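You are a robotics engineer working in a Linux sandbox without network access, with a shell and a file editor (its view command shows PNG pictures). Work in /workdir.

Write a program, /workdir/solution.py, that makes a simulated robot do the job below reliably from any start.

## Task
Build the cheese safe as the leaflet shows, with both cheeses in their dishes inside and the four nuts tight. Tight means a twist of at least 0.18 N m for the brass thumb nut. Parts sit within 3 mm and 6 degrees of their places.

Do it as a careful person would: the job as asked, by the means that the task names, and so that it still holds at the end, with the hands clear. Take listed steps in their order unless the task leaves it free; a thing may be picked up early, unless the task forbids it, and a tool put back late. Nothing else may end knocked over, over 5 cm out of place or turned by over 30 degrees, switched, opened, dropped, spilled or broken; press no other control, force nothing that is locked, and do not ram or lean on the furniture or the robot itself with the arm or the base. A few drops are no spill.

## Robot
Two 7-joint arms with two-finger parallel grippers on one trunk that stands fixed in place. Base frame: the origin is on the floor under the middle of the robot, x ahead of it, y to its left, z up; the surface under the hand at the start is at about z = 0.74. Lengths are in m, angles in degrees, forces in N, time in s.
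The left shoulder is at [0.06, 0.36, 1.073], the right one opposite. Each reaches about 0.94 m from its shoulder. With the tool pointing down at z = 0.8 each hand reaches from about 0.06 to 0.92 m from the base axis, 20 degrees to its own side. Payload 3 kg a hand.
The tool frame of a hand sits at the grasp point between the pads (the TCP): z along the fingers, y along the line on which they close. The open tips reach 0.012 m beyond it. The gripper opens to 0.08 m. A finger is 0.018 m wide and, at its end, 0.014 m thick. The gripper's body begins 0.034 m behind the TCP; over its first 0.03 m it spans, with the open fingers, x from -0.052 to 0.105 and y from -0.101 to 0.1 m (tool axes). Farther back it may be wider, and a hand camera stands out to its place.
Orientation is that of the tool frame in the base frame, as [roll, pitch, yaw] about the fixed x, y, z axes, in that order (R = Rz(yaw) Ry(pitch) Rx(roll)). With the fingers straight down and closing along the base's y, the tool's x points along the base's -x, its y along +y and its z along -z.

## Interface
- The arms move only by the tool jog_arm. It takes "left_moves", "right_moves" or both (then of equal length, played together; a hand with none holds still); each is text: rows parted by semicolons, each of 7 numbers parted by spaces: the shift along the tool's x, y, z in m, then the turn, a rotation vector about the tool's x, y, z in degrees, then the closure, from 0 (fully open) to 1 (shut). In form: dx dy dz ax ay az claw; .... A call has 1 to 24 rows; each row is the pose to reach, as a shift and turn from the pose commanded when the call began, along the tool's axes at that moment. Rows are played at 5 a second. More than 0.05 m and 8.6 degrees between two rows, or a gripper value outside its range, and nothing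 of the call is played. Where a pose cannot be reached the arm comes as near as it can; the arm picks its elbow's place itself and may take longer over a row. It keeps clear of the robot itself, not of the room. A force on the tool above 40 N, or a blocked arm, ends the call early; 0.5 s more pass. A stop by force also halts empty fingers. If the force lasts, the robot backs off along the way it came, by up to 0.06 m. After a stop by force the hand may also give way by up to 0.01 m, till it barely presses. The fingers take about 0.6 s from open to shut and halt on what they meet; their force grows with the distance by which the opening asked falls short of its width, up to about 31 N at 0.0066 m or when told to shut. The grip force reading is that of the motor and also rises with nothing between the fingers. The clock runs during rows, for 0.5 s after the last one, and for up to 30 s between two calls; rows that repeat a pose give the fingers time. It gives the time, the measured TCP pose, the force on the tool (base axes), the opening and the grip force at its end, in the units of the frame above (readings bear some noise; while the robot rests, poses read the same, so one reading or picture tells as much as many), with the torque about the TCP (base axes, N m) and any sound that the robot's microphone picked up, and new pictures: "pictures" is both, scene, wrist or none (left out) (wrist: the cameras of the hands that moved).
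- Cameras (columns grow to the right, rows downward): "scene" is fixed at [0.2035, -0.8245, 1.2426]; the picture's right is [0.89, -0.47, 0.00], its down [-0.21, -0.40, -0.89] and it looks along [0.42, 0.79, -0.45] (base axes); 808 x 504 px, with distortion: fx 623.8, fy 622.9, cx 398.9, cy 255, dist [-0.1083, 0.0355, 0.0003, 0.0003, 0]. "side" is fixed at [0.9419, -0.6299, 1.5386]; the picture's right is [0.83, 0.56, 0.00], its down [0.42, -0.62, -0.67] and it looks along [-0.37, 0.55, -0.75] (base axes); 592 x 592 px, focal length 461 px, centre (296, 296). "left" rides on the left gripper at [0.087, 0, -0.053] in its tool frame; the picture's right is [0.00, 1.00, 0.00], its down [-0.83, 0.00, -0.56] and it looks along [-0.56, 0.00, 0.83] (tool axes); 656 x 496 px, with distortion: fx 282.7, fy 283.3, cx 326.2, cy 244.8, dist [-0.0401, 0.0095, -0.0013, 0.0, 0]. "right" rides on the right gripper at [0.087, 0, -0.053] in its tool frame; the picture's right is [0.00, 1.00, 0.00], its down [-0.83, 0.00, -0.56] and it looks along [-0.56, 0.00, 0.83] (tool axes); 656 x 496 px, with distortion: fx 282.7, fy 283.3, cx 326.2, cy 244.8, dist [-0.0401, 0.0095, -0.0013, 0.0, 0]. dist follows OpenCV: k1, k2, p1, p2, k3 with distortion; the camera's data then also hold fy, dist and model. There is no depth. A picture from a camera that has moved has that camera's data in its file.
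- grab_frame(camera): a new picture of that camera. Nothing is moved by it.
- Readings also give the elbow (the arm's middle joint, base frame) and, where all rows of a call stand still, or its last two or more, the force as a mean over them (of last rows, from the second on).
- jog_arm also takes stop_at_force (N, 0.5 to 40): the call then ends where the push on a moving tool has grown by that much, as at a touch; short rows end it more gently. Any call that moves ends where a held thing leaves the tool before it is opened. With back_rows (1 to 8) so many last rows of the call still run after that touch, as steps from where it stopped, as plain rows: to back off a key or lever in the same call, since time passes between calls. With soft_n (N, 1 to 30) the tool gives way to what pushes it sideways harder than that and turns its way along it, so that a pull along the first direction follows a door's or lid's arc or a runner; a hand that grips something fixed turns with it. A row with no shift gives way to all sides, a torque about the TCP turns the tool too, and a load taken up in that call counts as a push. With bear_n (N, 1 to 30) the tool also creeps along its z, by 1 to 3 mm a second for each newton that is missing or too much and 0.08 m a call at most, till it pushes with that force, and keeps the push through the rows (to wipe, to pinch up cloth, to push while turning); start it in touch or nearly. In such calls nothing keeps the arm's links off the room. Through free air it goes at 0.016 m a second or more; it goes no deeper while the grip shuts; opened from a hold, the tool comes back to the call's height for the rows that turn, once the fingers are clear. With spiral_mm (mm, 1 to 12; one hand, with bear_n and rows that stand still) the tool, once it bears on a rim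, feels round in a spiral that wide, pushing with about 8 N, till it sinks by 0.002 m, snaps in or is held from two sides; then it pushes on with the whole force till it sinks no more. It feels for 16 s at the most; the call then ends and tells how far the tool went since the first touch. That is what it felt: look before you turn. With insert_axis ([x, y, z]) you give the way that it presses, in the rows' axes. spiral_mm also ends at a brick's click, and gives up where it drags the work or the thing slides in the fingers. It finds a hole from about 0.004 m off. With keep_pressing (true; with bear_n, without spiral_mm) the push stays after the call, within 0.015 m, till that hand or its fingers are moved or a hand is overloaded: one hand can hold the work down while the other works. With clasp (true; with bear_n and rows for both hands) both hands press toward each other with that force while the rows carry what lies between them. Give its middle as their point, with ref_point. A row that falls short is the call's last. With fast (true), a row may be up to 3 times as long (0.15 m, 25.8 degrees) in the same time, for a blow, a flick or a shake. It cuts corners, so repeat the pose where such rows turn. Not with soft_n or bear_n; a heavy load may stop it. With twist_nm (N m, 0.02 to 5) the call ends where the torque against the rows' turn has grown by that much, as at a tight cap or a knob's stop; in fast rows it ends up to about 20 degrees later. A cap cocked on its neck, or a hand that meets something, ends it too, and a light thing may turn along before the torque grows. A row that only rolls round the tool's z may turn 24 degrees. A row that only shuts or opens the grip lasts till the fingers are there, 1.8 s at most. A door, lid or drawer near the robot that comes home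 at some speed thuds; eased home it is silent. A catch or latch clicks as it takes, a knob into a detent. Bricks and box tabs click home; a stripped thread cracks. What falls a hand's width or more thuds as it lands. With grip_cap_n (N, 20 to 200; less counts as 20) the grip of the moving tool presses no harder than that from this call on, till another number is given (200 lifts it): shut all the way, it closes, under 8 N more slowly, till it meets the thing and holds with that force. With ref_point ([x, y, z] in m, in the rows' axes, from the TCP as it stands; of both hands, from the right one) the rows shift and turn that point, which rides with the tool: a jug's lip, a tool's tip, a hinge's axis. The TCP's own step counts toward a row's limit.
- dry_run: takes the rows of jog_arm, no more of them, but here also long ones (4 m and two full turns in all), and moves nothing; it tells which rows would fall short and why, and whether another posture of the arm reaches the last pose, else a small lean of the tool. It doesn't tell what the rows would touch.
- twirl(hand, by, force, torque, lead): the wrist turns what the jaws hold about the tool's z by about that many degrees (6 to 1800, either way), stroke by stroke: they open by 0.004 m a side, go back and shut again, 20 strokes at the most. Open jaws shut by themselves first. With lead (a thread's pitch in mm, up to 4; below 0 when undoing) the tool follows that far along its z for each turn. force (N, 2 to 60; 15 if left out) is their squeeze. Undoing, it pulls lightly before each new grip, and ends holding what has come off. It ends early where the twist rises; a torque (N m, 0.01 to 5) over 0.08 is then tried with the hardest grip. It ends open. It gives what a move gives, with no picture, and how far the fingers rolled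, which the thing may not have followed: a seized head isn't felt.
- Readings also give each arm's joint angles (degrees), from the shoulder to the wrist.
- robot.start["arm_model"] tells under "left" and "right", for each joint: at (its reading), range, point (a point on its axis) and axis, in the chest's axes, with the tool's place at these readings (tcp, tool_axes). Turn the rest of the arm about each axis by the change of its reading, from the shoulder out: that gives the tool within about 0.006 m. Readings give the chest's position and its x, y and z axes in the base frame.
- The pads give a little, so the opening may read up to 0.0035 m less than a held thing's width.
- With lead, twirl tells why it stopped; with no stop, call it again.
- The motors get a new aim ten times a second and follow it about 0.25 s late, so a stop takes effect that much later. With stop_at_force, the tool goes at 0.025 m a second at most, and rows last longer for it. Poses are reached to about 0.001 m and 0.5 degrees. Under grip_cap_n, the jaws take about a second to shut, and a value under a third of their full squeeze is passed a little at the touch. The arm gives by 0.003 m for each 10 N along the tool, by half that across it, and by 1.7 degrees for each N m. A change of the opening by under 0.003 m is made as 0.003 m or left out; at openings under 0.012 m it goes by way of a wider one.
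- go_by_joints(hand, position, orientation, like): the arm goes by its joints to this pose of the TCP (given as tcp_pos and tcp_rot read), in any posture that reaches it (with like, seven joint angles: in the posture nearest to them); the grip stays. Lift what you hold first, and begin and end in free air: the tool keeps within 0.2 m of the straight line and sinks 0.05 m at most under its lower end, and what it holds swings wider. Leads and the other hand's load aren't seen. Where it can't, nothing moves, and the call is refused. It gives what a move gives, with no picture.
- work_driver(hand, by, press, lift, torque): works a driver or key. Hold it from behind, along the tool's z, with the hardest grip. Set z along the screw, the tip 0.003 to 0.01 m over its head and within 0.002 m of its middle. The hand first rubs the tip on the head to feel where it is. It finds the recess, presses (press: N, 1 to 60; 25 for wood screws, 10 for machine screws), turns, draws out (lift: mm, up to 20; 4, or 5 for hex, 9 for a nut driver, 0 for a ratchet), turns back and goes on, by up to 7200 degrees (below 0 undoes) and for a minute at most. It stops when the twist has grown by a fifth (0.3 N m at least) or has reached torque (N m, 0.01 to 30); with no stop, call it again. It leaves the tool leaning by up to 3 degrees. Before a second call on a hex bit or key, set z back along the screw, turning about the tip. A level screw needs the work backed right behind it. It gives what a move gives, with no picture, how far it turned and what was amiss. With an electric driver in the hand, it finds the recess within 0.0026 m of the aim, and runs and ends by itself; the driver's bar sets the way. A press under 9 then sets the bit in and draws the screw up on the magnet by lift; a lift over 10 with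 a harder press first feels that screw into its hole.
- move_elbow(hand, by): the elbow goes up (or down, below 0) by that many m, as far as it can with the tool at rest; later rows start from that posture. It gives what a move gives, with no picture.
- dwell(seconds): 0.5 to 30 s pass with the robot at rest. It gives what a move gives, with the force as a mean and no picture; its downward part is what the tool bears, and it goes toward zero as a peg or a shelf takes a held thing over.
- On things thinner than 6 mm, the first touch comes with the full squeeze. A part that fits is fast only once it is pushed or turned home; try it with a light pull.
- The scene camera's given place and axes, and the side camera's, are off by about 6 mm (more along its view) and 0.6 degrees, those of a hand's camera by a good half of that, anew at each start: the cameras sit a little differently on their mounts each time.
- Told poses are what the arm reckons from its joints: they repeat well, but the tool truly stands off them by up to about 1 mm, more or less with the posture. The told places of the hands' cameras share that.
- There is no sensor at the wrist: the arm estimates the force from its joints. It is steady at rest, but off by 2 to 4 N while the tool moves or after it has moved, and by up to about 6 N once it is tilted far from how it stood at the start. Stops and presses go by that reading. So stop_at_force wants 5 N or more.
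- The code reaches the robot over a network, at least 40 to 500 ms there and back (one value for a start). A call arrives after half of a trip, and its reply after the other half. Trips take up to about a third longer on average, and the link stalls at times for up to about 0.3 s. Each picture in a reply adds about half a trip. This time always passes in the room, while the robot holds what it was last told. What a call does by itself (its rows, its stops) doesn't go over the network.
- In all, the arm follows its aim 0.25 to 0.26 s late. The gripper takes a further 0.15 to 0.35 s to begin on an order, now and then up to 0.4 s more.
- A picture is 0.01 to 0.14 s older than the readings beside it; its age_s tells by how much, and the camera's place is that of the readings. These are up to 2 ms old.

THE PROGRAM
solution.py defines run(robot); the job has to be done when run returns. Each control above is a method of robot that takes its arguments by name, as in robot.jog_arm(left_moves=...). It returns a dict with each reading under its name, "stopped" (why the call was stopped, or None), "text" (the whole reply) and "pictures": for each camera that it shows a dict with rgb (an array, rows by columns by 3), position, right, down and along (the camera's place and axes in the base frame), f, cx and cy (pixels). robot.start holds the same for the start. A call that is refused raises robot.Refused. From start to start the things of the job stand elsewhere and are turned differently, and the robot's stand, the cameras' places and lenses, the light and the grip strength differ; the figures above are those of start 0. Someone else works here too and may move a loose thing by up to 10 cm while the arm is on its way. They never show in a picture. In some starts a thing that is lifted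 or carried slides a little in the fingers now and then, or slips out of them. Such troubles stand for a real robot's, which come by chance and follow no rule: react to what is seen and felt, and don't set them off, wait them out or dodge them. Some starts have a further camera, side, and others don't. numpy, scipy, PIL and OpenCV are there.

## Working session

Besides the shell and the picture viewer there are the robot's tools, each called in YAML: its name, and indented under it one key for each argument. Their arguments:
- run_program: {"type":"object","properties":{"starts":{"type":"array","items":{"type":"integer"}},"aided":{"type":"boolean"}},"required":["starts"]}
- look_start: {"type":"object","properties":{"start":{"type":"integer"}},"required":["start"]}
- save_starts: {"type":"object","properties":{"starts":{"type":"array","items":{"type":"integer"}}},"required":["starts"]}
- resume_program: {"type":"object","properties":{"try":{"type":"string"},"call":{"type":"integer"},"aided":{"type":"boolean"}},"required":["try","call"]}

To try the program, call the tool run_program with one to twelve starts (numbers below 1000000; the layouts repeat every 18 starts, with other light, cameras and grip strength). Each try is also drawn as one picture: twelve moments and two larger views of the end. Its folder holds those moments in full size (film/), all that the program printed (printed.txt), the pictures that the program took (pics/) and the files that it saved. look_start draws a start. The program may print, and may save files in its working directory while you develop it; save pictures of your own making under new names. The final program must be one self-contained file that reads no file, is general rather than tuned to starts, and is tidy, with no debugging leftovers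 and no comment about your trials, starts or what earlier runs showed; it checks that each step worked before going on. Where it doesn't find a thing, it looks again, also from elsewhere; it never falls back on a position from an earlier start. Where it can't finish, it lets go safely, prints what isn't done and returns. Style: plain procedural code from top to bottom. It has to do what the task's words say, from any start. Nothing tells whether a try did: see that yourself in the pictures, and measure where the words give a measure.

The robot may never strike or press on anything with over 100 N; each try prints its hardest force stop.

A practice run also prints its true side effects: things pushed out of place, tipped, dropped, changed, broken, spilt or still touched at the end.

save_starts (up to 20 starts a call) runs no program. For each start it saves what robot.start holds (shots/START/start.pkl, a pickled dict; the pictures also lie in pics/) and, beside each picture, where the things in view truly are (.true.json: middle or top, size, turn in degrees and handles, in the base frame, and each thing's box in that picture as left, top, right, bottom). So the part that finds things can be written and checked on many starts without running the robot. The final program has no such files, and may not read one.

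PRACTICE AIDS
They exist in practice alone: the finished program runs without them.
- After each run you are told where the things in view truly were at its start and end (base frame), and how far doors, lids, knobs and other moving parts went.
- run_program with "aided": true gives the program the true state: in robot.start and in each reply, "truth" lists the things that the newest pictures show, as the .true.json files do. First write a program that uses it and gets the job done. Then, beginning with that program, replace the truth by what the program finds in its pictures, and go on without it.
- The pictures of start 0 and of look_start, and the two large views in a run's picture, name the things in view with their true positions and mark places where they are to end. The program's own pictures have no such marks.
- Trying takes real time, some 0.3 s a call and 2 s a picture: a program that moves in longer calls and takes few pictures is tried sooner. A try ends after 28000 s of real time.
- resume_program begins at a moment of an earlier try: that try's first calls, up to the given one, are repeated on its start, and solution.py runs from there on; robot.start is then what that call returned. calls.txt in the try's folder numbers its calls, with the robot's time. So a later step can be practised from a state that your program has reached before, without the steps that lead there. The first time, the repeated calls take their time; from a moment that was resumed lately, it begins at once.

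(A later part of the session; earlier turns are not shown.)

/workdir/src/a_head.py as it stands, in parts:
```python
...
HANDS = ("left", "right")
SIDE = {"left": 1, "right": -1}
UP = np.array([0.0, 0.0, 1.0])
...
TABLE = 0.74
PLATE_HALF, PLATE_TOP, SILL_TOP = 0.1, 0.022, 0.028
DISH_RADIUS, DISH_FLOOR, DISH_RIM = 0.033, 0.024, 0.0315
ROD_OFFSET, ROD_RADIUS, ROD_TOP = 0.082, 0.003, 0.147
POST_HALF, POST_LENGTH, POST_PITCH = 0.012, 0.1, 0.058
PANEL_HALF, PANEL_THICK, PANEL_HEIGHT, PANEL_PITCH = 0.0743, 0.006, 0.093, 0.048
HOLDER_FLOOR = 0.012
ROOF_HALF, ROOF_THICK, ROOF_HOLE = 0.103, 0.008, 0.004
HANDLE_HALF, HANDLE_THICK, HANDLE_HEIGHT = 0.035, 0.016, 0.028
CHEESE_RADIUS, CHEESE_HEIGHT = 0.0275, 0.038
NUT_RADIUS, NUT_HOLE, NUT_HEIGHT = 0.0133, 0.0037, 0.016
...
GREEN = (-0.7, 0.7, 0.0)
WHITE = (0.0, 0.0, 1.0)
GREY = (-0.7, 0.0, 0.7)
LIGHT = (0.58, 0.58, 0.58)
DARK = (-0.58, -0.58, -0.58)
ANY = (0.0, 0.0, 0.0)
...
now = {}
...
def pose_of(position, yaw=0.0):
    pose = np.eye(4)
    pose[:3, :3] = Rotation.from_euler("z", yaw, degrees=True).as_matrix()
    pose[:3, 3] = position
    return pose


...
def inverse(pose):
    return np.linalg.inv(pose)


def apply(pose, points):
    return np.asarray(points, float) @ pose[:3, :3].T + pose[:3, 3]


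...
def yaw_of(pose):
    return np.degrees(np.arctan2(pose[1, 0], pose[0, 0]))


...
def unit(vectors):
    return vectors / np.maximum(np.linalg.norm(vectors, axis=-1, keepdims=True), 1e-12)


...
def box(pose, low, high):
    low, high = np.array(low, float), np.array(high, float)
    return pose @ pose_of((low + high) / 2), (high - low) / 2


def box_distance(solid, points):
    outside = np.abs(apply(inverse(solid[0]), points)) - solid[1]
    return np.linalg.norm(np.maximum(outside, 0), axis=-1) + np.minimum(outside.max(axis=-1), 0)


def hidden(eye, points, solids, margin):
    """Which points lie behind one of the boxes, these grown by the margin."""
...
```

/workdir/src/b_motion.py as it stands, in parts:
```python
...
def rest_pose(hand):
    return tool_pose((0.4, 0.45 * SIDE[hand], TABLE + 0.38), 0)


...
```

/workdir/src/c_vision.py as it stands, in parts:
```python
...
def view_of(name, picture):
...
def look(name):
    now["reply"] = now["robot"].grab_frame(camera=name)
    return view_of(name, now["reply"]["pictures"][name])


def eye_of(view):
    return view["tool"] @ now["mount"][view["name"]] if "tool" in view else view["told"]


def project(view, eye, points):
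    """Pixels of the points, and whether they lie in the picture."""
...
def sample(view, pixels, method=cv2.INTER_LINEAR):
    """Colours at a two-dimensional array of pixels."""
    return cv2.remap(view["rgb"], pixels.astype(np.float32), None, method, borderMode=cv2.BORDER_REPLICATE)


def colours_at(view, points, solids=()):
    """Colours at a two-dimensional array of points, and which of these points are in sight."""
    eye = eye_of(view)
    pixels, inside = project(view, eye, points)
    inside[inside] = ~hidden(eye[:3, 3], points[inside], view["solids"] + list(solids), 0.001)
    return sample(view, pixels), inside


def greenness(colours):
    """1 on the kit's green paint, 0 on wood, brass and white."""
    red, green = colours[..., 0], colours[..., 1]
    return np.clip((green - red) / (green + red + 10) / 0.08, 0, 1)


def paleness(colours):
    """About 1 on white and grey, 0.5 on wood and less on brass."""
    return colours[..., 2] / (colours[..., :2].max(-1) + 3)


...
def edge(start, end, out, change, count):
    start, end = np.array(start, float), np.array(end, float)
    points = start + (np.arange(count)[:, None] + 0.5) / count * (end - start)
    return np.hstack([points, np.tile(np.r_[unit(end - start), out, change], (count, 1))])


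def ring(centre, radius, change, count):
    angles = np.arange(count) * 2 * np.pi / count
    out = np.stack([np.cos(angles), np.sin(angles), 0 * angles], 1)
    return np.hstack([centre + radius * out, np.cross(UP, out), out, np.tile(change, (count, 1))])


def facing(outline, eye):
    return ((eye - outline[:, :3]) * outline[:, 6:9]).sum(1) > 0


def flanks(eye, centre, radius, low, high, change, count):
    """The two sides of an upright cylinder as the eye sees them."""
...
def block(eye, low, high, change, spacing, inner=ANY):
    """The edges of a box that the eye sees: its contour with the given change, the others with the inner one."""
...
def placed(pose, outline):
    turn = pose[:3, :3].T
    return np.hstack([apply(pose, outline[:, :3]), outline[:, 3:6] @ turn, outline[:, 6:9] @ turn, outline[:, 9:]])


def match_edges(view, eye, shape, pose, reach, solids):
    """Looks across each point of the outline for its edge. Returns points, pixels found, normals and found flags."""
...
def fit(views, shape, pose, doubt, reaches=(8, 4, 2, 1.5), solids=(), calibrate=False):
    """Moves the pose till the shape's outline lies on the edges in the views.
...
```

run_program:
  starts: [18,19,21,22]
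  aided: true

```text
start 18: the program crashed; ended at 3 s after 2 calls; force stops 0; side effects: none; picture: runs/006_start18/film.png
truly, at the start (base frame, m): cheese safe base middle [0.648, 0.021, 0.813], turned -86.0 degrees; corner post middle [0.528, 0.373, 0.802], turned -98.0 degrees; corner post middle [0.52, 0.316, 0.802], turned -98.0 degrees; corner post middle [0.511, 0.259, 0.802], turned -8.0 degrees; corner post middle [0.503, 0.201, 0.802], turned 82.0 degrees; gauze panel middle [0.746, 0.24, 0.798], turned -79.0 degrees; gauze panel middle [0.794, 0.249, 0.798], turned -79.0 degrees; gauze panel middle [0.841, 0.258, 0.798], turned -79.0 degrees; back board middle [0.888, 0.267, 0.798], turned -79.0 degrees; small cured cheese middle [0.576, -0.201, 0.759], turned 151.0 degrees; small cured cheese middle [0.618, -0.286, 0.759], turned 86.0 degrees; cheese safe roof middle [0.795, -0.26, 0.758], turned -90.0 degrees; brass thumb nut middle [0.454, -0.313, 0.748], turned 54.0 degrees; brass thumb nut middle [0.645, -0.432, 0.748], turned -113.0 degrees; brass thumb nut middle [0.846, -0.058, 0.748], turned 8.0 degrees; brass thumb nut middle [0.848, 0.021, 0.748], turned 100.0 degrees
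truly, at the end (base frame, m): cheese safe base middle [0.648, 0.021, 0.813], turned -86.0 degrees; corner post middle [0.528, 0.373, 0.802], turned -98.0 degrees; corner post middle [0.52, 0.316, 0.802], turned -98.0 degrees; corner post middle [0.511, 0.259, 0.802], turned -8.0 degrees; corner post middle [0.503, 0.201, 0.802], turned 82.0 degrees; gauze panel middle [0.746, 0.24, 0.798], turned -79.0 degrees; gauze panel middle [0.794, 0.249, 0.798], turned -79.0 degrees; gauze panel middle [0.841, 0.258, 0.798], turned -79.0 degrees; back board middle [0.888, 0.267, 0.798], turned -79.0 degrees; small cured cheese middle [0.576, -0.201, 0.759], turned 151.0 degrees; small cured cheese middle [0.618, -0.286, 0.759], turned 86.0 degrees; cheese safe roof middle [0.795, -0.26, 0.758], turned -90.0 degrees; brass thumb nut middle [0.454, -0.313, 0.748], turned 54.0 degrees; brass thumb nut middle [0.645, -0.432, 0.748], turned -113.0 degrees; brass thumb nut middle [0.846, -0.058, 0.748], turned 8.0 degrees; brass thumb nut middle [0.848, 0.021, 0.748], turned 100.0 degrees
Traceback (most recent call last):
  File "solution.py", line 451, in run
    views+=[look(h) for h in HANDS]
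            ~~~~^^^
  File "solution.py", line 277, in look
    return view_of(name, now["reply"]["pictures"][name])
  File "solution.py", line 265, in view_of
    frame, half = tool(name), width(name) / 2
                  ~~~~^^^^^^
  File "solution.py", line 128, in tool
    pose = pose_of(now["reply"][hand + "_tcp_pos"])
                   ~~~~~~~~~~~~^^^^^^^^^^^^^^^^^^^
KeyError: 'left_tcp_pos'

start 19: the program crashed; ended at 3 s after 2 calls; force stops 0; side effects: none; picture: runs/006_start19/film.png
truly, at the start (base frame, m): cheese safe base middle [0.688, 0.061, 0.813], turned 9.0 degrees; corner post middle [0.779, -0.302, 0.802], turned 94.0 degrees; corner post middle [0.775, -0.244, 0.802], turned 94.0 degrees; corner post middle [0.772, -0.186, 0.802], turned -176.0 degrees; corner post middle [0.768, -0.128, 0.802], turned -86.0 degrees; gauze panel middle [0.612, -0.215, 0.798], turned 85.0 degrees; gauze panel middle [0.564, -0.211, 0.798], turned 85.0 degrees; gauze panel middle [0.516, -0.207, 0.798], turned 85.0 degrees; back board middle [0.469, -0.203, 0.798], turned 85.0 degrees; small cured cheese middle [0.846, 0.24, 0.759], turned 5.0 degrees; small cured cheese middle [0.752, 0.396, 0.759], turned -49.0 degrees; cheese safe roof middle [0.576, 0.327, 0.758], turned -88.0 degrees; brass thumb nut middle [0.746, 0.243, 0.748], turned -163.0 degrees; brass thumb nut middle [0.694, 0.488, 0.748], turned -6.0 degrees; brass thumb nut middle [0.511, 0.089, 0.748], turned -43.0 degrees; brass thumb nut middle [0.388, -0.206, 0.748], turned -127.0 degrees
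truly, at the end (base frame, m): cheese safe base middle [0.688, 0.061, 0.813], turned 9.0 degrees; corner post middle [0.779, -0.302, 0.802], turned 94.0 degrees; corner post middle [0.775, -0.244, 0.802], turned 94.0 degrees; corner post middle [0.772, -0.186, 0.802], turned -176.0 degrees; corner post middle [0.768, -0.128, 0.802], turned -86.0 degrees; gauze panel middle [0.612, -0.215, 0.798], turned 85.0 degrees; gauze panel middle [0.564, -0.211, 0.798], turned 85.0 degrees; gauze panel middle [0.516, -0.207, 0.798], turned 85.0 degrees; back board middle [0.469, -0.203, 0.798], turned 85.0 degrees; small cured cheese middle [0.846, 0.24, 0.759], turned 5.0 degrees; small cured cheese middle [0.752, 0.396, 0.759], turned -49.0 degrees; cheese safe roof middle [0.576, 0.327, 0.758], turned -88.0 degrees; brass thumb nut middle [0.746, 0.243, 0.748], turned -163.0 degrees; brass thumb nut middle [0.694, 0.488, 0.748], turned -6.0 degrees; brass thumb nut middle [0.511, 0.089, 0.748], turned -43.0 degrees; brass thumb nut middle [0.388, -0.206, 0.748], turned -127.0 degrees
Traceback (most recent call last):
  File "solution.py", line 451, in run
    views+=[look(h) for h in HANDS]
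            ~~~~^^^
  File "solution.py", line 277, in look
    return view_of(name, now["reply"]["pictures"][name])
  File "solution.py", line 265, in view_of
    frame, half = tool(name), width(name) / 2
                  ~~~~^^^^^^
  File "solution.py", line 128, in tool
    pose = pose_of(now["reply"][hand + "_tcp_pos"])
                   ~~~~~~~~~~~~^^^^^^^^^^^^^^^^^^^
KeyError: 'left_tcp_pos'

start 21: the program crashed; ended at 3 s after 2 calls; force stops 0; side effects: none; picture: runs/006_start21/film.png
truly, at the start (base frame, m): cheese safe base middle [0.688, -0.065, 0.813], turned -168.0 degrees; corner post middle [0.564, 0.272, 0.802], turned -95.0 degrees; corner post middle [0.559, 0.215, 0.802], turned -95.0 degrees; corner post middle [0.554, 0.157, 0.802], turned -5.0 degrees; corner post middle [0.549, 0.099, 0.802], turned 85.0 degrees; gauze panel middle [0.703, 0.226, 0.798], turned -94.0 degrees; gauze panel middle [0.751, 0.222, 0.798], turned -94.0 degrees; gauze panel middle [0.799, 0.219, 0.798], turned -94.0 degrees; back board middle [0.846, 0.215, 0.798], turned -94.0 degrees; small cured cheese middle [0.496, -0.018, 0.759], turned 61.0 degrees; small cured cheese middle [0.512, -0.327, 0.759], turned 125.0 degrees; cheese safe roof middle [0.756, -0.432, 0.758], turned -94.0 degrees; brass thumb nut middle [0.591, -0.245, 0.748], turned -172.0 degrees; brass thumb nut middle [0.704, -0.225, 0.748], turned 160.0 degrees; brass thumb nut middle [0.805, -0.24, 0.748], turned -141.0 degrees; brass thumb nut middle [0.858, 0.016, 0.748], turned -91.0 degrees
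truly, at the end (base frame, m): cheese safe base middle [0.688, -0.065, 0.813], turned -168.0 degrees; corner post middle [0.564, 0.272, 0.802], turned -95.0 degrees; corner post middle [0.559, 0.215, 0.802], turned -95.0 degrees; corner post middle [0.554, 0.157, 0.802], turned -5.0 degrees; corner post middle [0.549, 0.099, 0.802], turned 85.0 degrees; gauze panel middle [0.703, 0.226, 0.798], turned -94.0 degrees; gauze panel middle [0.751, 0.222, 0.798], turned -94.0 degrees; gauze panel middle [0.799, 0.219, 0.798], turned -94.0 degrees; back board middle [0.846, 0.215, 0.798], turned -94.0 degrees; small cured cheese middle [0.496, -0.018, 0.759], turned 61.0 degrees; small cured cheese middle [0.512, -0.327, 0.759], turned 125.0 degrees; cheese safe roof middle [0.756, -0.432, 0.758], turned -94.0 degrees; brass thumb nut middle [0.591, -0.245, 0.748], turned -172.0 degrees; brass thumb nut middle [0.704, -0.225, 0.748], turned 160.0 degrees; brass thumb nut middle [0.805, -0.24, 0.748], turned -141.0 degrees; brass thumb nut middle [0.858, 0.016, 0.748], turned -91.0 degrees
Traceback (most recent call last):
  File "solution.py", line 451, in run
    views+=[look(h) for h in HANDS]
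            ~~~~^^^
  File "solution.py", line 277, in look
    return view_of(name, now["reply"]["pictures"][name])
  File "solution.py", line 265, in view_of
    frame, half = tool(name), width(name) / 2
                  ~~~~^^^^^^
  File "solution.py", line 128, in tool
    pose = pose_of(now["reply"][hand + "_tcp_pos"])
                   ~~~~~~~~~~~~^^^^^^^^^^^^^^^^^^^
KeyError: 'left_tcp_pos'

start 22: the program crashed; ended at 3 s after 2 calls; force stops 0; side effects: none; picture: runs/006_start22/film.png
truly, at the start (base frame, m): cheese safe base middle [0.744, 0.066, 0.813], turned -4.0 degrees; corner post middle [0.537, 0.359, 0.802], turned -76.0 degrees; corner post middle [0.551, 0.303, 0.802], turned -76.0 degrees; corner post middle [0.565, 0.246, 0.802], turned 14.0 degrees; corner post middle [0.579, 0.19, 0.802], turned 104.0 degrees; gauze panel middle [0.686, 0.313, 0.798], turned -92.0 degrees; gauze panel middle [0.734, 0.311, 0.798], turned -92.0 degrees; gauze panel middle [0.782, 0.309, 0.798], turned -92.0 degrees; back board middle [0.83, 0.308, 0.798], turned -92.0 degrees; small cured cheese middle [0.624, -0.17, 0.759], turned -178.0 degrees; small cured cheese middle [0.524, -0.374, 0.759], turned 129.0 degrees; cheese safe roof middle [0.894, -0.41, 0.758], turned 91.0 degrees; brass thumb nut middle [0.466, -0.104, 0.748], turned -179.0 degrees; brass thumb nut middle [0.706, -0.158, 0.748], turned 22.0 degrees; brass thumb nut middle [0.815, -0.222, 0.748], turned 15.0 degrees; brass thumb nut middle [0.581, 0.039, 0.748], turned -139.0 degrees
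truly, at the end (base frame, m): cheese safe base middle [0.744, 0.066, 0.813], turned -4.0 degrees; corner post middle [0.537, 0.359, 0.802], turned -76.0 degrees; corner post middle [0.551, 0.303, 0.802], turned -76.0 degrees; corner post middle [0.565, 0.246, 0.802], turned 14.0 degrees; corner post middle [0.579, 0.19, 0.802], turned 104.0 degrees; gauze panel middle [0.686, 0.313, 0.798], turned -92.0 degrees; gauze panel middle [0.734, 0.311, 0.798], turned -92.0 degrees; gauze panel middle [0.782, 0.309, 0.798], turned -92.0 degrees; back board middle [0.83, 0.308, 0.798], turned -92.0 degrees; small cured cheese middle [0.624, -0.17, 0.759], turned -178.0 degrees; small cured cheese middle [0.524, -0.374, 0.759], turned 129.0 degrees; cheese safe roof middle [0.894, -0.41, 0.758], turned 91.0 degrees; brass thumb nut middle [0.466, -0.104, 0.748], turned -179.0 degrees; brass thumb nut middle [0.706, -0.158, 0.748], turned 22.0 degrees; brass thumb nut middle [0.815, -0.222, 0.748], turned 15.0 degrees; brass thumb nut middle [0.581, 0.039, 0.748], turned -139.0 degrees
Traceback (most recent call last):
  File "solution.py", line 451, in run
    views+=[look(h) for h in HANDS]
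            ~~~~^^^
  File "solution.py", line 277, in look
    return view_of(name, now["reply"]["pictures"][name])
  File "solution.py", line 265, in view_of
    frame, half = tool(name), width(name) / 2
                  ~~~~^^^^^^
  File "solution.py", line 128, in tool
    pose = pose_of(now["reply"][hand + "_tcp_pos"])
                   ~~~~~~~~~~~~^^^^^^^^^^^^^^^^^^^
KeyError: 'left_tcp_pos'
```

```bash
ls /workdir/runs
```

```text
002_start1
003_start0
004_start8
005_start0
006_start18
006_start19
006_start21
006_start22
```

```bash
cd /workdir; python3 - <<'E'
s=open('src/c_vision.py').read()
s=s.replace('''    now["reply"] = now["robot"].grab_frame(camera=name)
    return view_of(name, now["reply"]["pictures"][name])''','''    return view_of(name, now["robot"].grab_frame(camera=name)["pictures"][name])''')
open('src/c_vision.py','w').write(s)
E
cat src/a_head.py src/b_motion.py src/c_vision.py dev/t_survey.py > solution.py; python3 -c "import solution"
```

```text
(no output)
```

run_program:
  starts: [19,22]
  aided: true

```text
start 19: the program ran to its end; ended at 41 s after 21 calls; force stops 0; side effects: none; picture: runs/007_start19/film.png
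truly, at the start (base frame, m): cheese safe base middle [0.688, 0.061, 0.813], turned 9.0 degrees; corner post middle [0.779, -0.302, 0.802], turned 94.0 degrees; corner post middle [0.775, -0.244, 0.802], turned 94.0 degrees; corner post middle [0.772, -0.186, 0.802], turned -176.0 degrees; corner post middle [0.768, -0.128, 0.802], turned -86.0 degrees; gauze panel middle [0.612, -0.215, 0.798], turned 85.0 degrees; gauze panel middle [0.564, -0.211, 0.798], turned 85.0 degrees; gauze panel middle [0.516, -0.207, 0.798], turned 85.0 degrees; back board middle [0.469, -0.203, 0.798], turned 85.0 degrees; small cured cheese middle [0.846, 0.24, 0.759], turned 5.0 degrees; small cured cheese middle [0.752, 0.396, 0.759], turned -49.0 degrees; cheese safe roof middle [0.576, 0.327, 0.758], turned -88.0 degrees; brass thumb nut middle [0.746, 0.243, 0.748], turned -163.0 degrees; brass thumb nut middle [0.694, 0.488, 0.748], turned -6.0 degrees; brass thumb nut middle [0.511, 0.089, 0.748], turned -43.0 degrees; brass thumb nut middle [0.388, -0.206, 0.748], turned -127.0 degrees
truly, at the end (base frame, m): cheese safe base middle [0.688, 0.061, 0.813], turned 9.0 degrees; corner post middle [0.779, -0.302, 0.802], turned 94.0 degrees; corner post middle [0.775, -0.244, 0.802], turned 94.0 degrees; corner post middle [0.772, -0.186, 0.802], turned -176.0 degrees; corner post middle [0.768, -0.128, 0.802], turned -86.0 degrees; gauze panel middle [0.612, -0.215, 0.798], turned 85.0 degrees; gauze panel middle [0.564, -0.211, 0.798], turned 85.0 degrees; gauze panel middle [0.516, -0.207, 0.798], turned 85.0 degrees; back board middle [0.469, -0.203, 0.798], turned 85.0 degrees; small cured cheese middle [0.846, 0.24, 0.759], turned 5.0 degrees; small cured cheese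 middle [0.752, 0.396, 0.759], turned -49.0 degrees; cheese safe roof middle [0.576, 0.327, 0.758], turned -88.0 degrees; brass thumb nut middle [0.746, 0.243, 0.748], turned -163.0 degrees; brass thumb nut middle [0.694, 0.488, 0.748], turned -6.0 degrees; brass thumb nut middle [0.511, 0.089, 0.748], turned -43.0 degrees; brass thumb nut middle [0.388, -0.206, 0.748], turned -127.0 degrees
left [16.5, 32.8, 11.0, 89.6, -7.2, 58.3, 49.1] 90.0 [ 0.0005 -0.0003  0.0008]
left [6.4, 28.8, 24.8, 81.1, -12.1, 72.7, -33.5] 5.0 [-0.0005  0.0004  0.0002]
left [-2.4, 37.7, 35.2, 88.9, -23.9, 61.1, -111.3] -80.0 [ 0.0005 -0.0001 -0.0003]
right [23.9, 46.4, 15.0, 67.4, -11.7, 67.6, 50.2] -90.0 [ 0.0025 -0.0022 -0.0001]
right [17.3, 42.6, 28.2, 60.0, -19.1, 81.4, -32.1] -5.0 [-0.0004 -0.0001  0.0003]
right [9.7, 52.5, 39.7, 66.2, -32.3, 72.0, -111.1] 80.0 [ 0.0002  0.0004 -0.0003]

start 22: the program ran to its end; ended at 36 s after 21 calls; force stops 0; side effects: none; picture: runs/007_start22/film.png
truly, at the start (base frame, m): cheese safe base middle [0.744, 0.066, 0.813], turned -4.0 degrees; corner post middle [0.537, 0.359, 0.802], turned -76.0 degrees; corner post middle [0.551, 0.303, 0.802], turned -76.0 degrees; corner post middle [0.565, 0.246, 0.802], turned 14.0 degrees; corner post middle [0.579, 0.19, 0.802], turned 104.0 degrees; gauze panel middle [0.686, 0.313, 0.798], turned -92.0 degrees; gauze panel middle [0.734, 0.311, 0.798], turned -92.0 degrees; gauze panel middle [0.782, 0.309, 0.798], turned -92.0 degrees; back board middle [0.83, 0.308, 0.798], turned -92.0 degrees; small cured cheese middle [0.624, -0.17, 0.759], turned -178.0 degrees; small cured cheese middle [0.524, -0.374, 0.759], turned 129.0 degrees; cheese safe roof middle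 [0.894, -0.41, 0.758], turned 91.0 degrees; brass thumb nut middle [0.466, -0.104, 0.748], turned -179.0 degrees; brass thumb nut middle [0.706, -0.158, 0.748], turned 22.0 degrees; brass thumb nut middle [0.815, -0.222, 0.748], turned 15.0 degrees; brass thumb nut middle [0.581, 0.039, 0.748], turned -139.0 degrees
truly, at the end (base frame, m): cheese safe base middle [0.744, 0.066, 0.813], turned -4.0 degrees; corner post middle [0.537, 0.359, 0.802], turned -76.0 degrees; corner post middle [0.551, 0.303, 0.802], turned -76.0 degrees; corner post middle [0.565, 0.246, 0.802], turned 14.0 degrees; corner post middle [0.579, 0.19, 0.802], turned 104.0 degrees; gauze panel middle [0.686, 0.313, 0.798], turned -92.0 degrees; gauze panel middle [0.734, 0.311, 0.798], turned -92.0 degrees; gauze panel middle [0.782, 0.309, 0.798], turned -92.0 degrees; back board middle [0.83, 0.308, 0.798], turned -92.0 degrees; small cured cheese middle [0.624, -0.17, 0.759], turned -178.0 degrees; small cured cheese middle [0.524, -0.374, 0.759], turned 129.0 degrees; cheese safe roof middle [0.894, -0.41, 0.758], turned 91.0 degrees; brass thumb nut middle [0.466, -0.104, 0.748], turned -179.0 degrees; brass thumb nut middle [0.706, -0.158, 0.748], turned 22.0 degrees; brass thumb nut middle [0.815, -0.222, 0.748], turned 15.0 degrees; brass thumb nut middle [0.581, 0.039, 0.748], turned -139.0 degrees
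left [17.2, 42.7, 8.8, 72.7, -6.7, 65.0, 48.1] 90.0 [ 0.0004 -0.0001  0.0003]
left [9.8, 40.6, 22.1, 61.5, -14.5, 80.0, -33.9] 5.0 [0.0001 0.0005 0.0005]
left [1.4, 47.2, 32.9, 72.0, -25.5, 68.1, -112.8] -80.0 [-0.0008 -0.0004 -0.0002]
right [25.9, 50.0, 10.3, 60.1, -8.1, 70.6, 48.4] -90.0 [-0.0011  0.0006  0.0014]
right [17.9, 41.7, 23.6, 60.3, -15.8, 80.6, -33.4] -5.0 [ 0.0003  0.     -0.0002]
right [13.7, 54.2, 32.8, 59.1, -27.5, 73.8, -114.4] 80.0 [-0.001  -0.0004 -0.0001]
```

```bash
ls -l --time-style=full-iso /workdir/runs/007*/{survey.pkl,solution.py}
```

```text
-rw-r--r-- 1 agent agent    19808 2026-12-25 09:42:41.252187891 +0000 /workdir/runs/007_start19/solution.py
-rw-r--r-- 1 agent agent 14015356 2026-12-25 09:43:13.363952660 +0000 /workdir/runs/007_start19/survey.pkl
-rw-r--r-- 1 agent agent    19808 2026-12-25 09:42:42.820987528 +0000 /workdir/runs/007_start22/solution.py
-rw-r--r-- 1 agent agent 14015356 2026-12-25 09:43:13.347952659 +0000 /workdir/runs/007_start22/survey.pkl
```

```bash
cd /workdir; cat > src/d_shapes.py <<'E'
# ---------------------------------------------------------------- the parts' outlines and bodies
# The base counts from the middle of its underside, with x along the dishes. Every other part counts from the middle
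# of its top (the roof from that of its plate, with x along the handle). A post's grooves face its x and y.

def base_outline(eye):
    parts = []
    for sign in (1, -1):
        rim = ring((sign * DISH_RADIUS, 0, DISH_RIM), DISH_RADIUS, WHITE, 48)
        parts.append(rim[np.abs(rim[:, 0]) > 0.004])
    for quarter in range(4):
        turn = pose_of((0, 0, 0), 90 * quarter)
        local = apply(inverse(turn), eye)
        side = [edge((PLATE_HALF, -0.097, PLATE_TOP), (PLATE_HALF, 0.097, PLATE_TOP), (1, 0, 0),
                     DARK if local[0] < PLATE_HALF else LIGHT, 24),
                flanks(local, (ROD_OFFSET, ROD_OFFSET), ROD_RADIUS, ROD_TOP - 0.014, ROD_TOP - 0.002, GREY, 6)]
        parts.append(placed(turn, np.vstack(side)))
    return np.vstack(parts)


def post_outline(eye):
    outline = block(eye, (-POST_HALF, -POST_HALF, -POST_LENGTH), (POST_HALF, POST_HALF, 0), GREEN, 0.0015)
    upright = np.abs(outline[:, 5]) > 0.5
    beside_groove = np.abs(outline[:, :2]).min(1) > 0.0055
    return outline[np.where(upright, np.arange(len(outline)) % 4 == 0, beside_groove)]


def panel_outline(eye, change=GREEN):
    low, high = (-PANEL_HALF, -PANEL_THICK / 2, -PANEL_HEIGHT), (PANEL_HALF, PANEL_THICK / 2, 0)
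    outline = block(eye, low, high, change, 0.004)
    return np.vstack([outline] + [outline[np.abs(outline[:, 4]) > 0.5]] * 2)


def board_outline(eye):
    return panel_outline(eye, ANY)


def roof_outline(eye):
    parts = [block(eye, (-ROOF_HALF, -ROOF_HALF, -ROOF_THICK), (ROOF_HALF, ROOF_HALF, 0), GREEN, 0.006, LIGHT)]
    for x, y in itertools.product((ROD_OFFSET, -ROD_OFFSET), repeat=2):
        parts.append(ring((x, y, 0), ROOF_HOLE, DARK, 10))
    outline = np.vstack(parts)
    return outline[~hidden(eye, outline[:, :3], body("roof", np.eye(4))[1:], 0.001)]


def round_outline(eye, radius, top_radius, height):
    foot = ring((0, 0, -height), top_radius, ANY, 32)
    shoulder = radius - top_radius
    return np.vstack([ring((0, 0, 0), top_radius, ANY, 40), foot[facing(foot, eye + radius * unit(-eye * (1, 1, 0)))],
                      flanks(eye, (0, 0), radius, shoulder - height, -shoulder, ANY, 6)])


def cheese_outline(eye):
    return round_outline(eye, CHEESE_RADIUS, CHEESE_RADIUS - 0.002, CHEESE_HEIGHT)


def nut_outline(eye):
    return np.vstack([round_outline(eye, NUT_RADIUS, NUT_RADIUS, NUT_HEIGHT), ring((0, 0, 0), NUT_HOLE, DARK, 12)])


OUTLINES = {"base": base_outline, "post": post_outline, "panel": panel_outline, "board": board_outline,
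            "roof": roof_outline, "cheese": cheese_outline, "nut": nut_outline}
HEIGHTS = {"post": POST_LENGTH, "panel": PANEL_HEIGHT, "board": PANEL_HEIGHT, "roof": ROOF_THICK,
           "cheese": CHEESE_HEIGHT, "nut": NUT_HEIGHT}
HALVES = {"post": (POST_HALF, POST_HALF), "panel": (PANEL_HALF, PANEL_THICK / 2), "board": (PANEL_HALF, PANEL_THICK / 2),
          "roof": (ROOF_HALF, ROOF_HALF), "cheese": (CHEESE_RADIUS, CHEESE_RADIUS), "nut": (NUT_RADIUS, NUT_RADIUS)}


def body(kind, pose):
    """The boxes that a part fills."""
    if kind == "base":
        rods = [box(pose @ pose_of((x, y, 0)), (-ROD_RADIUS, -ROD_RADIUS, 0), (ROD_RADIUS, ROD_RADIUS, ROD_TOP))
                for x, y in itertools.product((ROD_OFFSET, -ROD_OFFSET), repeat=2)]
        return [box(pose, (-PLATE_HALF, -PLATE_HALF, 0), (PLATE_HALF, PLATE_HALF, PLATE_TOP))] + rods
    x, y = HALVES[kind]
    boxes = [box(pose, (-x, -y, -HEIGHTS[kind]), (x, y, 0))]
    if kind == "roof":
        boxes.append(box(pose, (-HANDLE_HALF, -HANDLE_THICK / 2, 0), (HANDLE_HALF, HANDLE_THICK / 2, HANDLE_HEIGHT)))
    return boxes


E
cat > dev/off.py <<'E'
import sys,glob,pickle,numpy as np,cv2,time
np.set_printoptions(precision=4,suppress=True,linewidth=170)
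for f in sorted(glob.glob('/workdir/src/*.py')): exec(compile(open(f).read(),f,'exec'),globals())
def load(f):
    d=pickle.load(open(f,'rb'))
    for v in d['views']+d['cal']['left']+d['cal']['right']: v['rgb']=v['rgb'].astype(np.float32)
    now['mount']=dict(d['mount']); now['shoulder']=d['shoulder']; return d
def tr(truth,name): return [t for t in truth if name in t['name']]
def draw(view,shape,pose,solids=(),scale=2,im=None,reach=1.5):
    if im is None: im=cv2.resize((255*(np.clip(view['rgb'][:,:,::-1],0,255)/255.)**0.75).astype(np.uint8),None,fx=scale,fy=scale,interpolation=cv2.INTER_CUBIC)
    eye=eye_of(view); pts,pix,nn,ok=match_edges(view,eye,shape,pose,reach,solids); uv=project(view,eye,apply(pose,pts))[0]
    for a,b,o in zip(uv,pix,ok):
        cv2.circle(im,tuple(np.round((a+.5)*scale-.5).astype(int)),1,(0,255,0) if o and np.linalg.norm(a-b)<.8 else (0,0,255),-1)
    return im
def calib(d):
    t=tr(d['truth'],'base')[0]; b=pose_of((*t['centre'][:2],TABLE),t['yaw'])
    for h in HANDS:
        m0=now['mount'][h].copy()
        p,q=fit(d['cal'][h],base_outline,b,(.01,.01,0,0,0,3),(12,8,5,3,2,1.5),calibrate=True)
        d['cal_'+h]=(p,q,(now['mount'][h]-m0)[:3,3]*1e3)
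    return p
E
cat > dev/x1.py <<'E'
exec(open('/workdir/dev/off.py').read())
rows=[]
for f in sorted(glob.glob('/workdir/runs/007*/survey.pkl')):
    d=load(f); t0=time.time(); b=calib(d); print(time.time()-t0)
    for h in HANDS:
        p,q,dm=d['cal_'+h]; print(h,p[:3,3],yaw_of(p).round(2),round(q,2),dm)
        for v in d['cal'][h]+[v for v in d['views'] if v['name']==h]:
            pp,qq=fit([v],base_outline,p,(.005,.005,.003,0,0,2)); print('    ',((pp-p)[:3,3]*1e3).round(2),(yaw_of(pp)-yaw_of(p)).round(2),round(qq,2))
    xs=np.arange(0.15,1.15,0.0025); ys=np.arange(-0.75,0.75,0.0025); X,Y=np.meshgrid(xs,ys,indexing='ij'); P=np.stack([X,Y,0*X+TABLE],-1)
    vs=[v for v in d['views'] if v['name'] in HANDS]+d['cal']['left']+d['cal']['right']
    C=[];M=[]
    for v in vs: c,m=colours_at(v,P); C.append(np.where(m[...,None],c,np.nan)); M.append(m)
    med=np.nan_to_num(np.nanmedian(C,0)); cnt=np.sum(M,0)
    pal=np.nan_to_num(np.nanmin(paleness(np.array(C)),0))
    rows.append(np.hstack([med[::-1,::-1,::-1],np.dstack([cnt*20]*3)[::-1,::-1],np.dstack([pal*255]*3)[::-1,::-1]]))
cv2.imwrite('/workdir/dev/v.png',np.vstack(rows))
E
python3 dev/x1.py 2>&1 | grep -v -i warn
```

```text
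  med=np.nan_to_num(np.nanmedian(C,0)); cnt=np.sum(M,0)
  pal=np.nan_to_num(np.nanmin(paleness(np.array(C)),0))
0.1413564682006836
left [0.6895 0.0609 0.74  ] 9.34 0.89 [-2.005  -0.3194  5.1102]
     [-0.12 -0.    0.43] 0.12 0.81
     [-0.05  0.04  0.51] -0.02 0.97
     [-0.03 -0.05 -0.42] -0.01 0.93
     [1.22 0.02 0.31] 0.07 0.83
     [ 1.28 -0.26 -0.57] -0.01 0.94
     [ 1.58 -1.74  1.01] 0.1 0.91
right [0.6884 0.0613 0.74  ] 9.55 0.9 [ 0.4672 -1.527  -3.2754]
     [-0.01 -0.04 -0.06] 0.04 0.89
     [-0.17 -0.18  1.55] 0.11 0.87
     [-0.02  0.   -0.17] -0.06 0.98
     [ 0.61  1.33 -0.67] -0.19 0.84
     [ 0.45 -0.22 -0.09] -0.06 0.87
     [-0.66 -0.82  2.18] -0.19 0.83
0.15488314628601074
left [0.7427 0.0659 0.74  ] -3.72 0.89 [-0.9449 -0.991  -4.8746]
     [-0.05  0.05 -0.31] -0.07 0.95
     [ 0.01 -0.06  0.22] 0.02 0.88
     [0.02 0.1  0.22] 0.06 0.85
     [ 0.73 -0.78  0.18] -0.02 0.96
     [ 0.58 -0.33  0.68] 0.05 0.98
     [ 0.72 -0.89 -0.21] -0.08 1.0
right [0.7437 0.066  0.74  ] -3.7 0.89 [-5.0489  0.6931  5.06  ]
     [ 0.   -0.01 -0.11] 0.02 0.84
     [-0.02  0.    0.31] -0.02 0.87
     [-0.   -0.04  0.02] -0.02 0.97
     [0.08 0.15 0.15] 0.17 0.85
     [0.22 0.38 0.16] 0.05 0.9
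     [0.99 0.32 0.22] 0.11 0.86
```

View /workdir/dev/v.png

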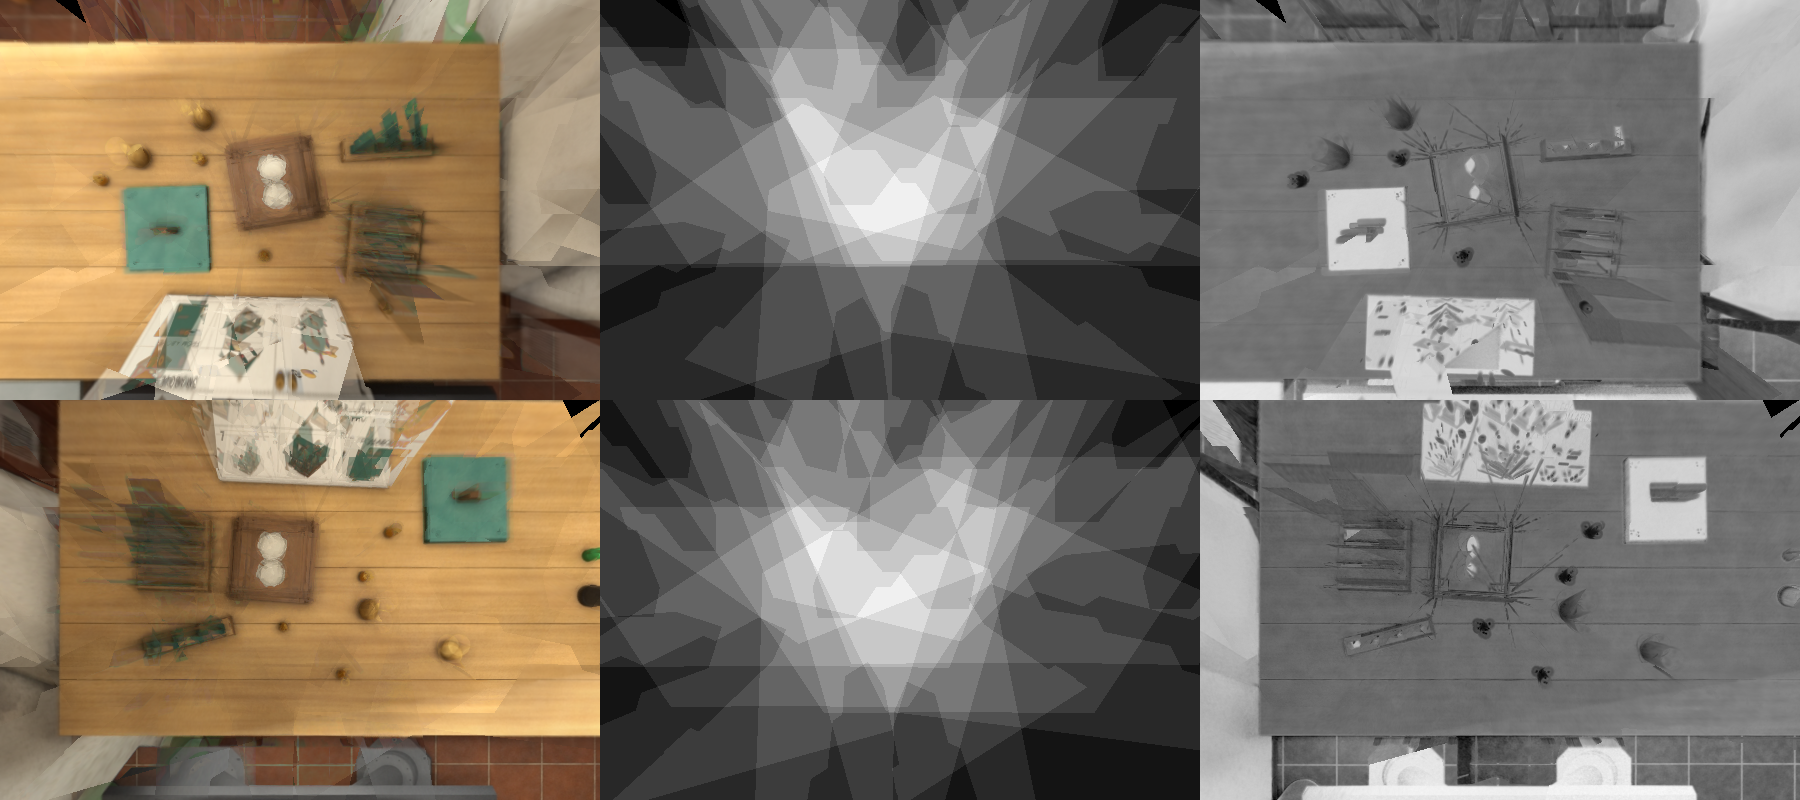

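```bash
cd /workdir; python3 - <<'E'
s=open('src/c_vision.py').read()
a=s.index('def colours_at'); b=s.index('def greenness')
s=s[:a]+'''def colours_at(view, points):
    """Colours at a two-dimensional array of points, and which of these points lie in the picture."""
    pixels, inside = project(view, eye_of(view), points)
    return sample(view, pixels), inside


'''+s[b:]
open('src/c_vision.py','w').write(s)
s=open('src/b_motion.py').read()
s=s.replace("(0.4, 0.45 * SIDE[hand], TABLE + 0.38)","(0.36, 0.38 * SIDE[hand], TABLE + 0.39)")
open('src/b_motion.py','w').write(s)
E
cat > src/e_search.py <<'E'
# ---------------------------------------------------------------- finding things on the table

TOPS = {"base": 0.0, "post": HOLDER_FLOOR + POST_LENGTH, "panel": HOLDER_FLOOR + PANEL_HEIGHT,
        "board": HOLDER_FLOOR + PANEL_HEIGHT, "roof": ROOF_THICK, "cheese": CHEESE_HEIGHT, "nut": NUT_HEIGHT}
WORKSPACE = ((0.2, -0.75), (1.1, 0.75))
CELL = 0.002


def grid_over(area):
    xs, ys = (np.arange(low, high, CELL) for low, high in zip(*area))
    return np.stack(np.meshgrid(xs, ys, [TABLE], indexing="ij"), -1)[:, :, 0]


def plan_view(view, grid, height, solids=()):
    """The view as it falls on a level plane, and how much it is worth at each place there."""
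    points, eye = grid + height * UP, eye_of(view)[:3, 3]
    colours, inside = colours_at(view, points)
    behind = hidden(eye, points[::3, ::3], view["solids"] + list(solids), 0.002)
    behind = ndimage.binary_dilation(behind).repeat(3, 0).repeat(3, 1)[:grid.shape[0], :grid.shape[1]]
    rays = points - eye
    steep = np.maximum(0, -unit(rays)[..., 2] - 0.3)
    return colours, (inside & ~behind) * steep / np.maximum(np.linalg.norm(rays, axis=-1), 0.3)


def blend(views, grid, height, measure, solids=()):
    """The mean over the views of some measure of their plan views."""
    total, worth = 0.0, 0.05
    for view in views:
        colours, weight = plan_view(view, grid, height, solids)
        total, worth = total + measure(colours) * weight, worth + weight
    return (total / worth).astype(np.float32)


def stencil(size, angle=0.0):
    """Coordinates of the cells around a place, along axes turned by the angle."""
    x, y = np.meshgrid(*[np.arange(-round(size / CELL), round(size / CELL) + 1) * CELL] * 2, indexing="ij")
    cos, sin = np.cos(np.radians(angle)), np.sin(np.radians(angle))
    return cos * x + sin * y, cos * y - sin * x


def correlate(picture, weights):
    return cv2.filter2D(picture.astype(np.float32), -1, weights.astype(np.float32), borderType=cv2.BORDER_CONSTANT)


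def stand_out(picture, inside, around):
    return correlate(picture, inside / inside.sum() - around / around.sum())


def roundness(colours, radius):
    """How much of a circle of this radius shows around each place."""
    logs = np.log(colours + 10)
    dx, dy = (cv2.Sobel(logs, cv2.CV_32F, *order) / 8 for order in ((0, 1), (1, 0)))
    power = (dx * dx + dy * dy).sum(2) + 0.03 ** 2
    x, y = stencil(radius + 2 * CELL)
    band = np.exp(-0.5 * ((np.hypot(x, y) - radius) / (0.6 * CELL)) ** 2)
    doubled = 2 * np.arctan2(y, x)
    return (correlate((dx * dx - dy * dy).sum(2) / power, band * np.cos(doubled))
            + correlate(2 * (dx * dy).sum(2) / power, band * np.sin(doubled))) / band.sum()


def nut_likeness(colours):
    radius = np.hypot(*stencil(NUT_RADIUS))
    hole = -stand_out(np.log(colours.sum(2) + 30), radius < 0.003, (radius > 0.006) & (radius < 0.011))
    return roundness(colours, NUT_RADIUS) * (0.6 + np.clip(hole, 0, 0.6)) * (1 - greenness(colours))


def cheese_likeness(colours):
    radius = np.hypot(*stencil(CHEESE_RADIUS))
    inside = (radius < 0.018) / (radius < 0.018).sum()
    yellow = (paleness(colours) < 0.65) & (colours[..., 1] > 0.66 * colours[..., 0]) & (greenness(colours) == 0)
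    return roundness(colours, CHEESE_RADIUS - 0.001) * correlate(yellow, inside)


def likeness(kind, views, grid, solids):
    """Maps of how well the part matches at each place, one for each turn of it that is tried."""
    if kind in ("nut", "cheese"):
        return {0: blend(views, grid, TOPS[kind], nut_likeness if kind == "nut" else cheese_likeness, solids)}
    if kind == "base":
        picture = blend(views, grid, DISH_RIM, lambda colours: paleness(colours) * (1 - greenness(colours)))
    elif kind == "post":
        picture = np.min([blend(views, grid, TOPS[kind] - drop, greenness) for drop in (0.002, 0.04, 0.08)], 0)
    else:
        picture = blend(views, grid, TOPS[kind] - 0.002, greenness)
    maps = {}
    for angle in {"base": range(0, 180, 6), "roof": range(0, 90, 3), "post": range(0, 90, 15),
                  "panel": range(0, 180, 3)}[kind]:
        u, v = np.abs(stencil(0.04 if kind == "post" else 0.16, angle))
        square = np.maximum(u, v)
        if kind == "base":
            dish = np.hypot(u - DISH_RADIUS, v)
            inside, around = dish < DISH_RADIUS - 0.002, (dish > DISH_RADIUS + 0.004) & (square < 0.08)
        elif kind == "panel":
            inside = (u < PANEL_HALF) & (v < 0.003)
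            around = (u < PANEL_HALF + 0.02) & (v < 0.022) & ((v > 0.009) | (u > PANEL_HALF + 0.003))
        else:
            half = HALVES[kind][0]
            inside, around = square < half, (square > half + 0.004) & (square < half + 0.016)
        maps[angle] = stand_out(picture, inside, around)
    return maps


def search(kind, views, count, area=WORKSPACE, solids=()):
    """The places most like the part, outside the given boxes, as pairs of likeness and pose."""
    grid = grid_over(area)
    maps = likeness(kind, views, grid, solids)
    scores, angles = np.max(list(maps.values()), 0), np.array(list(maps))[np.argmax(list(maps.values()), 0)]
    for solid in solids:
        scores[box_distance(solid, grid + (solid[0][2, 3] - TABLE) * UP) < 0.005] = 0
    places = []
    for _ in range(count):
        best = np.unravel_index(np.argmax(scores), scores.shape)
        pose = pose_of(grid[best] + TOPS[kind] * UP, angles[best])
        places.append((float(scores[best]), pose))
        scores[box_distance(body(kind, pose)[0], grid + (pose[2, 3] - TABLE) * UP) < 0.02] = 0
    return places


def standing(kind, views, pose, solids=(), doubt=0.004):
    """Fits an upright part near the pose given."""
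    turn = 0 if kind in ("nut", "cheese") else 8 if kind == "post" else 3
    return fit(views, OUTLINES[kind], pose, (doubt, doubt, 0.001, 0, 0, turn), (6, 3, 2, 1.5), solids)


E
cat > dev/x2.py <<'E'
exec(open('/workdir/dev/off.py').read())
NM={'base':'base','post':'post','panel':'gauze','roof':'roof','cheese':'cured','nut':'nut'}
for f in sorted(sum([glob.glob(a) for a in sys.argv[1:]],[])):
    d=load(f); print(f)
    hv=[v for v in d['views'] if v['name'] in HANDS]
    def rep(kind,res,vs,solids=()):
        o=[];ps=[]
        for s,p in res:
            p2,q=standing(kind,vs,p,solids); ps.append(p2)
            e=min(np.linalg.norm(p2[:2,3]-t['centre'][:2]) for t in tr(d['truth'],NM[kind]))
            o.append('%.2f q%.2f e%.1f'%(s,q,e*1e3)+(' y%.1f'%yaw_of(p2) if kind not in('nut','cheese') else ''))
        print('  ',kind,' | '.join(o),'t%.1f'%(time.time()-t0)); return ps
    t0=time.time(); rep('base',search('base',hv,2),hv)
    b=calib(d); vs=hv+d['cal']['left']+d['cal']['right']; sol=body('base',b)
    for kind,n in(('roof',1),('post',4),('panel',3),('cheese',2),('nut',4)):
        t0=time.time(); ps=rep(kind,search(kind,vs,n+1,solids=sol),vs,sol)
        for p in ps[:n]: sol=sol+body(kind,p)
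E
python3 dev/x2.py 'runs/007*/survey.pkl'
```

```text
runs/007_start19/survey.pkl
   base 0.41 q0.00 e812.8 y126.0 | 0.38 q0.09 e469.6 y91.8 t1.2
   roof 0.93 q0.72 e1.7 y2.0 | 0.22 q0.18 e123.8 y2.2 t1.8
   post 0.84 q0.55 e0.7 y5.7 | 0.83 q0.67 e1.0 y2.7 | 0.81 q0.70 e0.2 y3.9 | 0.76 q0.59 e0.4 y5.1 | 0.42 q0.22 e538.8 y0.5 t3.7
   panel 0.87 q0.61 e0.3 y85.0 | 0.82 q0.61 e0.4 y85.0 | 0.80 q0.58 e0.5 y85.3 | 0.45 q0.16 e556.4 y92.0 t2.9
   cheese 0.73 q0.58 e1.3 | 0.70 q0.55 e1.3 | 0.42 q0.27 e514.1 t3.0
   nut 0.82 q0.59 e0.7 | 0.82 q0.56 e0.3 | 0.81 q0.64 e0.4 | 0.78 q0.74 e1.4 | 0.33 q0.40 e304.8 t3.3
runs/007_start22/survey.pkl
   base 0.47 q0.12 e588.0 y89.1 | 0.46 q0.18 e536.6 y84.3 t1.2
   roof 0.91 q0.81 e0.4 y1.0 | 0.24 q0.21 e125.2 y1.7 t1.9
   post 0.87 q0.83 e0.7 y13.7 | 0.78 q0.83 e1.0 y14.0 | 0.75 q0.76 e0.4 y14.4 | 0.74 q0.83 e0.5 y14.4 | 0.47 q0.26 e358.5 y40.1 t3.8
   panel 0.84 q0.65 e0.3 y88.2 | 0.80 q0.67 e1.1 y88.1 | 0.79 q0.67 e0.8 y88.0 | 0.46 q0.13 e707.1 y91.9 t3.0
   cheese 0.71 q0.55 e2.1 | 0.69 q0.60 e2.2 | 0.60 q0.40 e344.5 t3.1
   nut 0.87 q0.79 e0.5 | 0.81 q0.84 e0.6 | 0.81 q0.79 e0.3 | 0.79 q0.78 e0.8 | 0.38 q0.39 e582.6 t3.4
```

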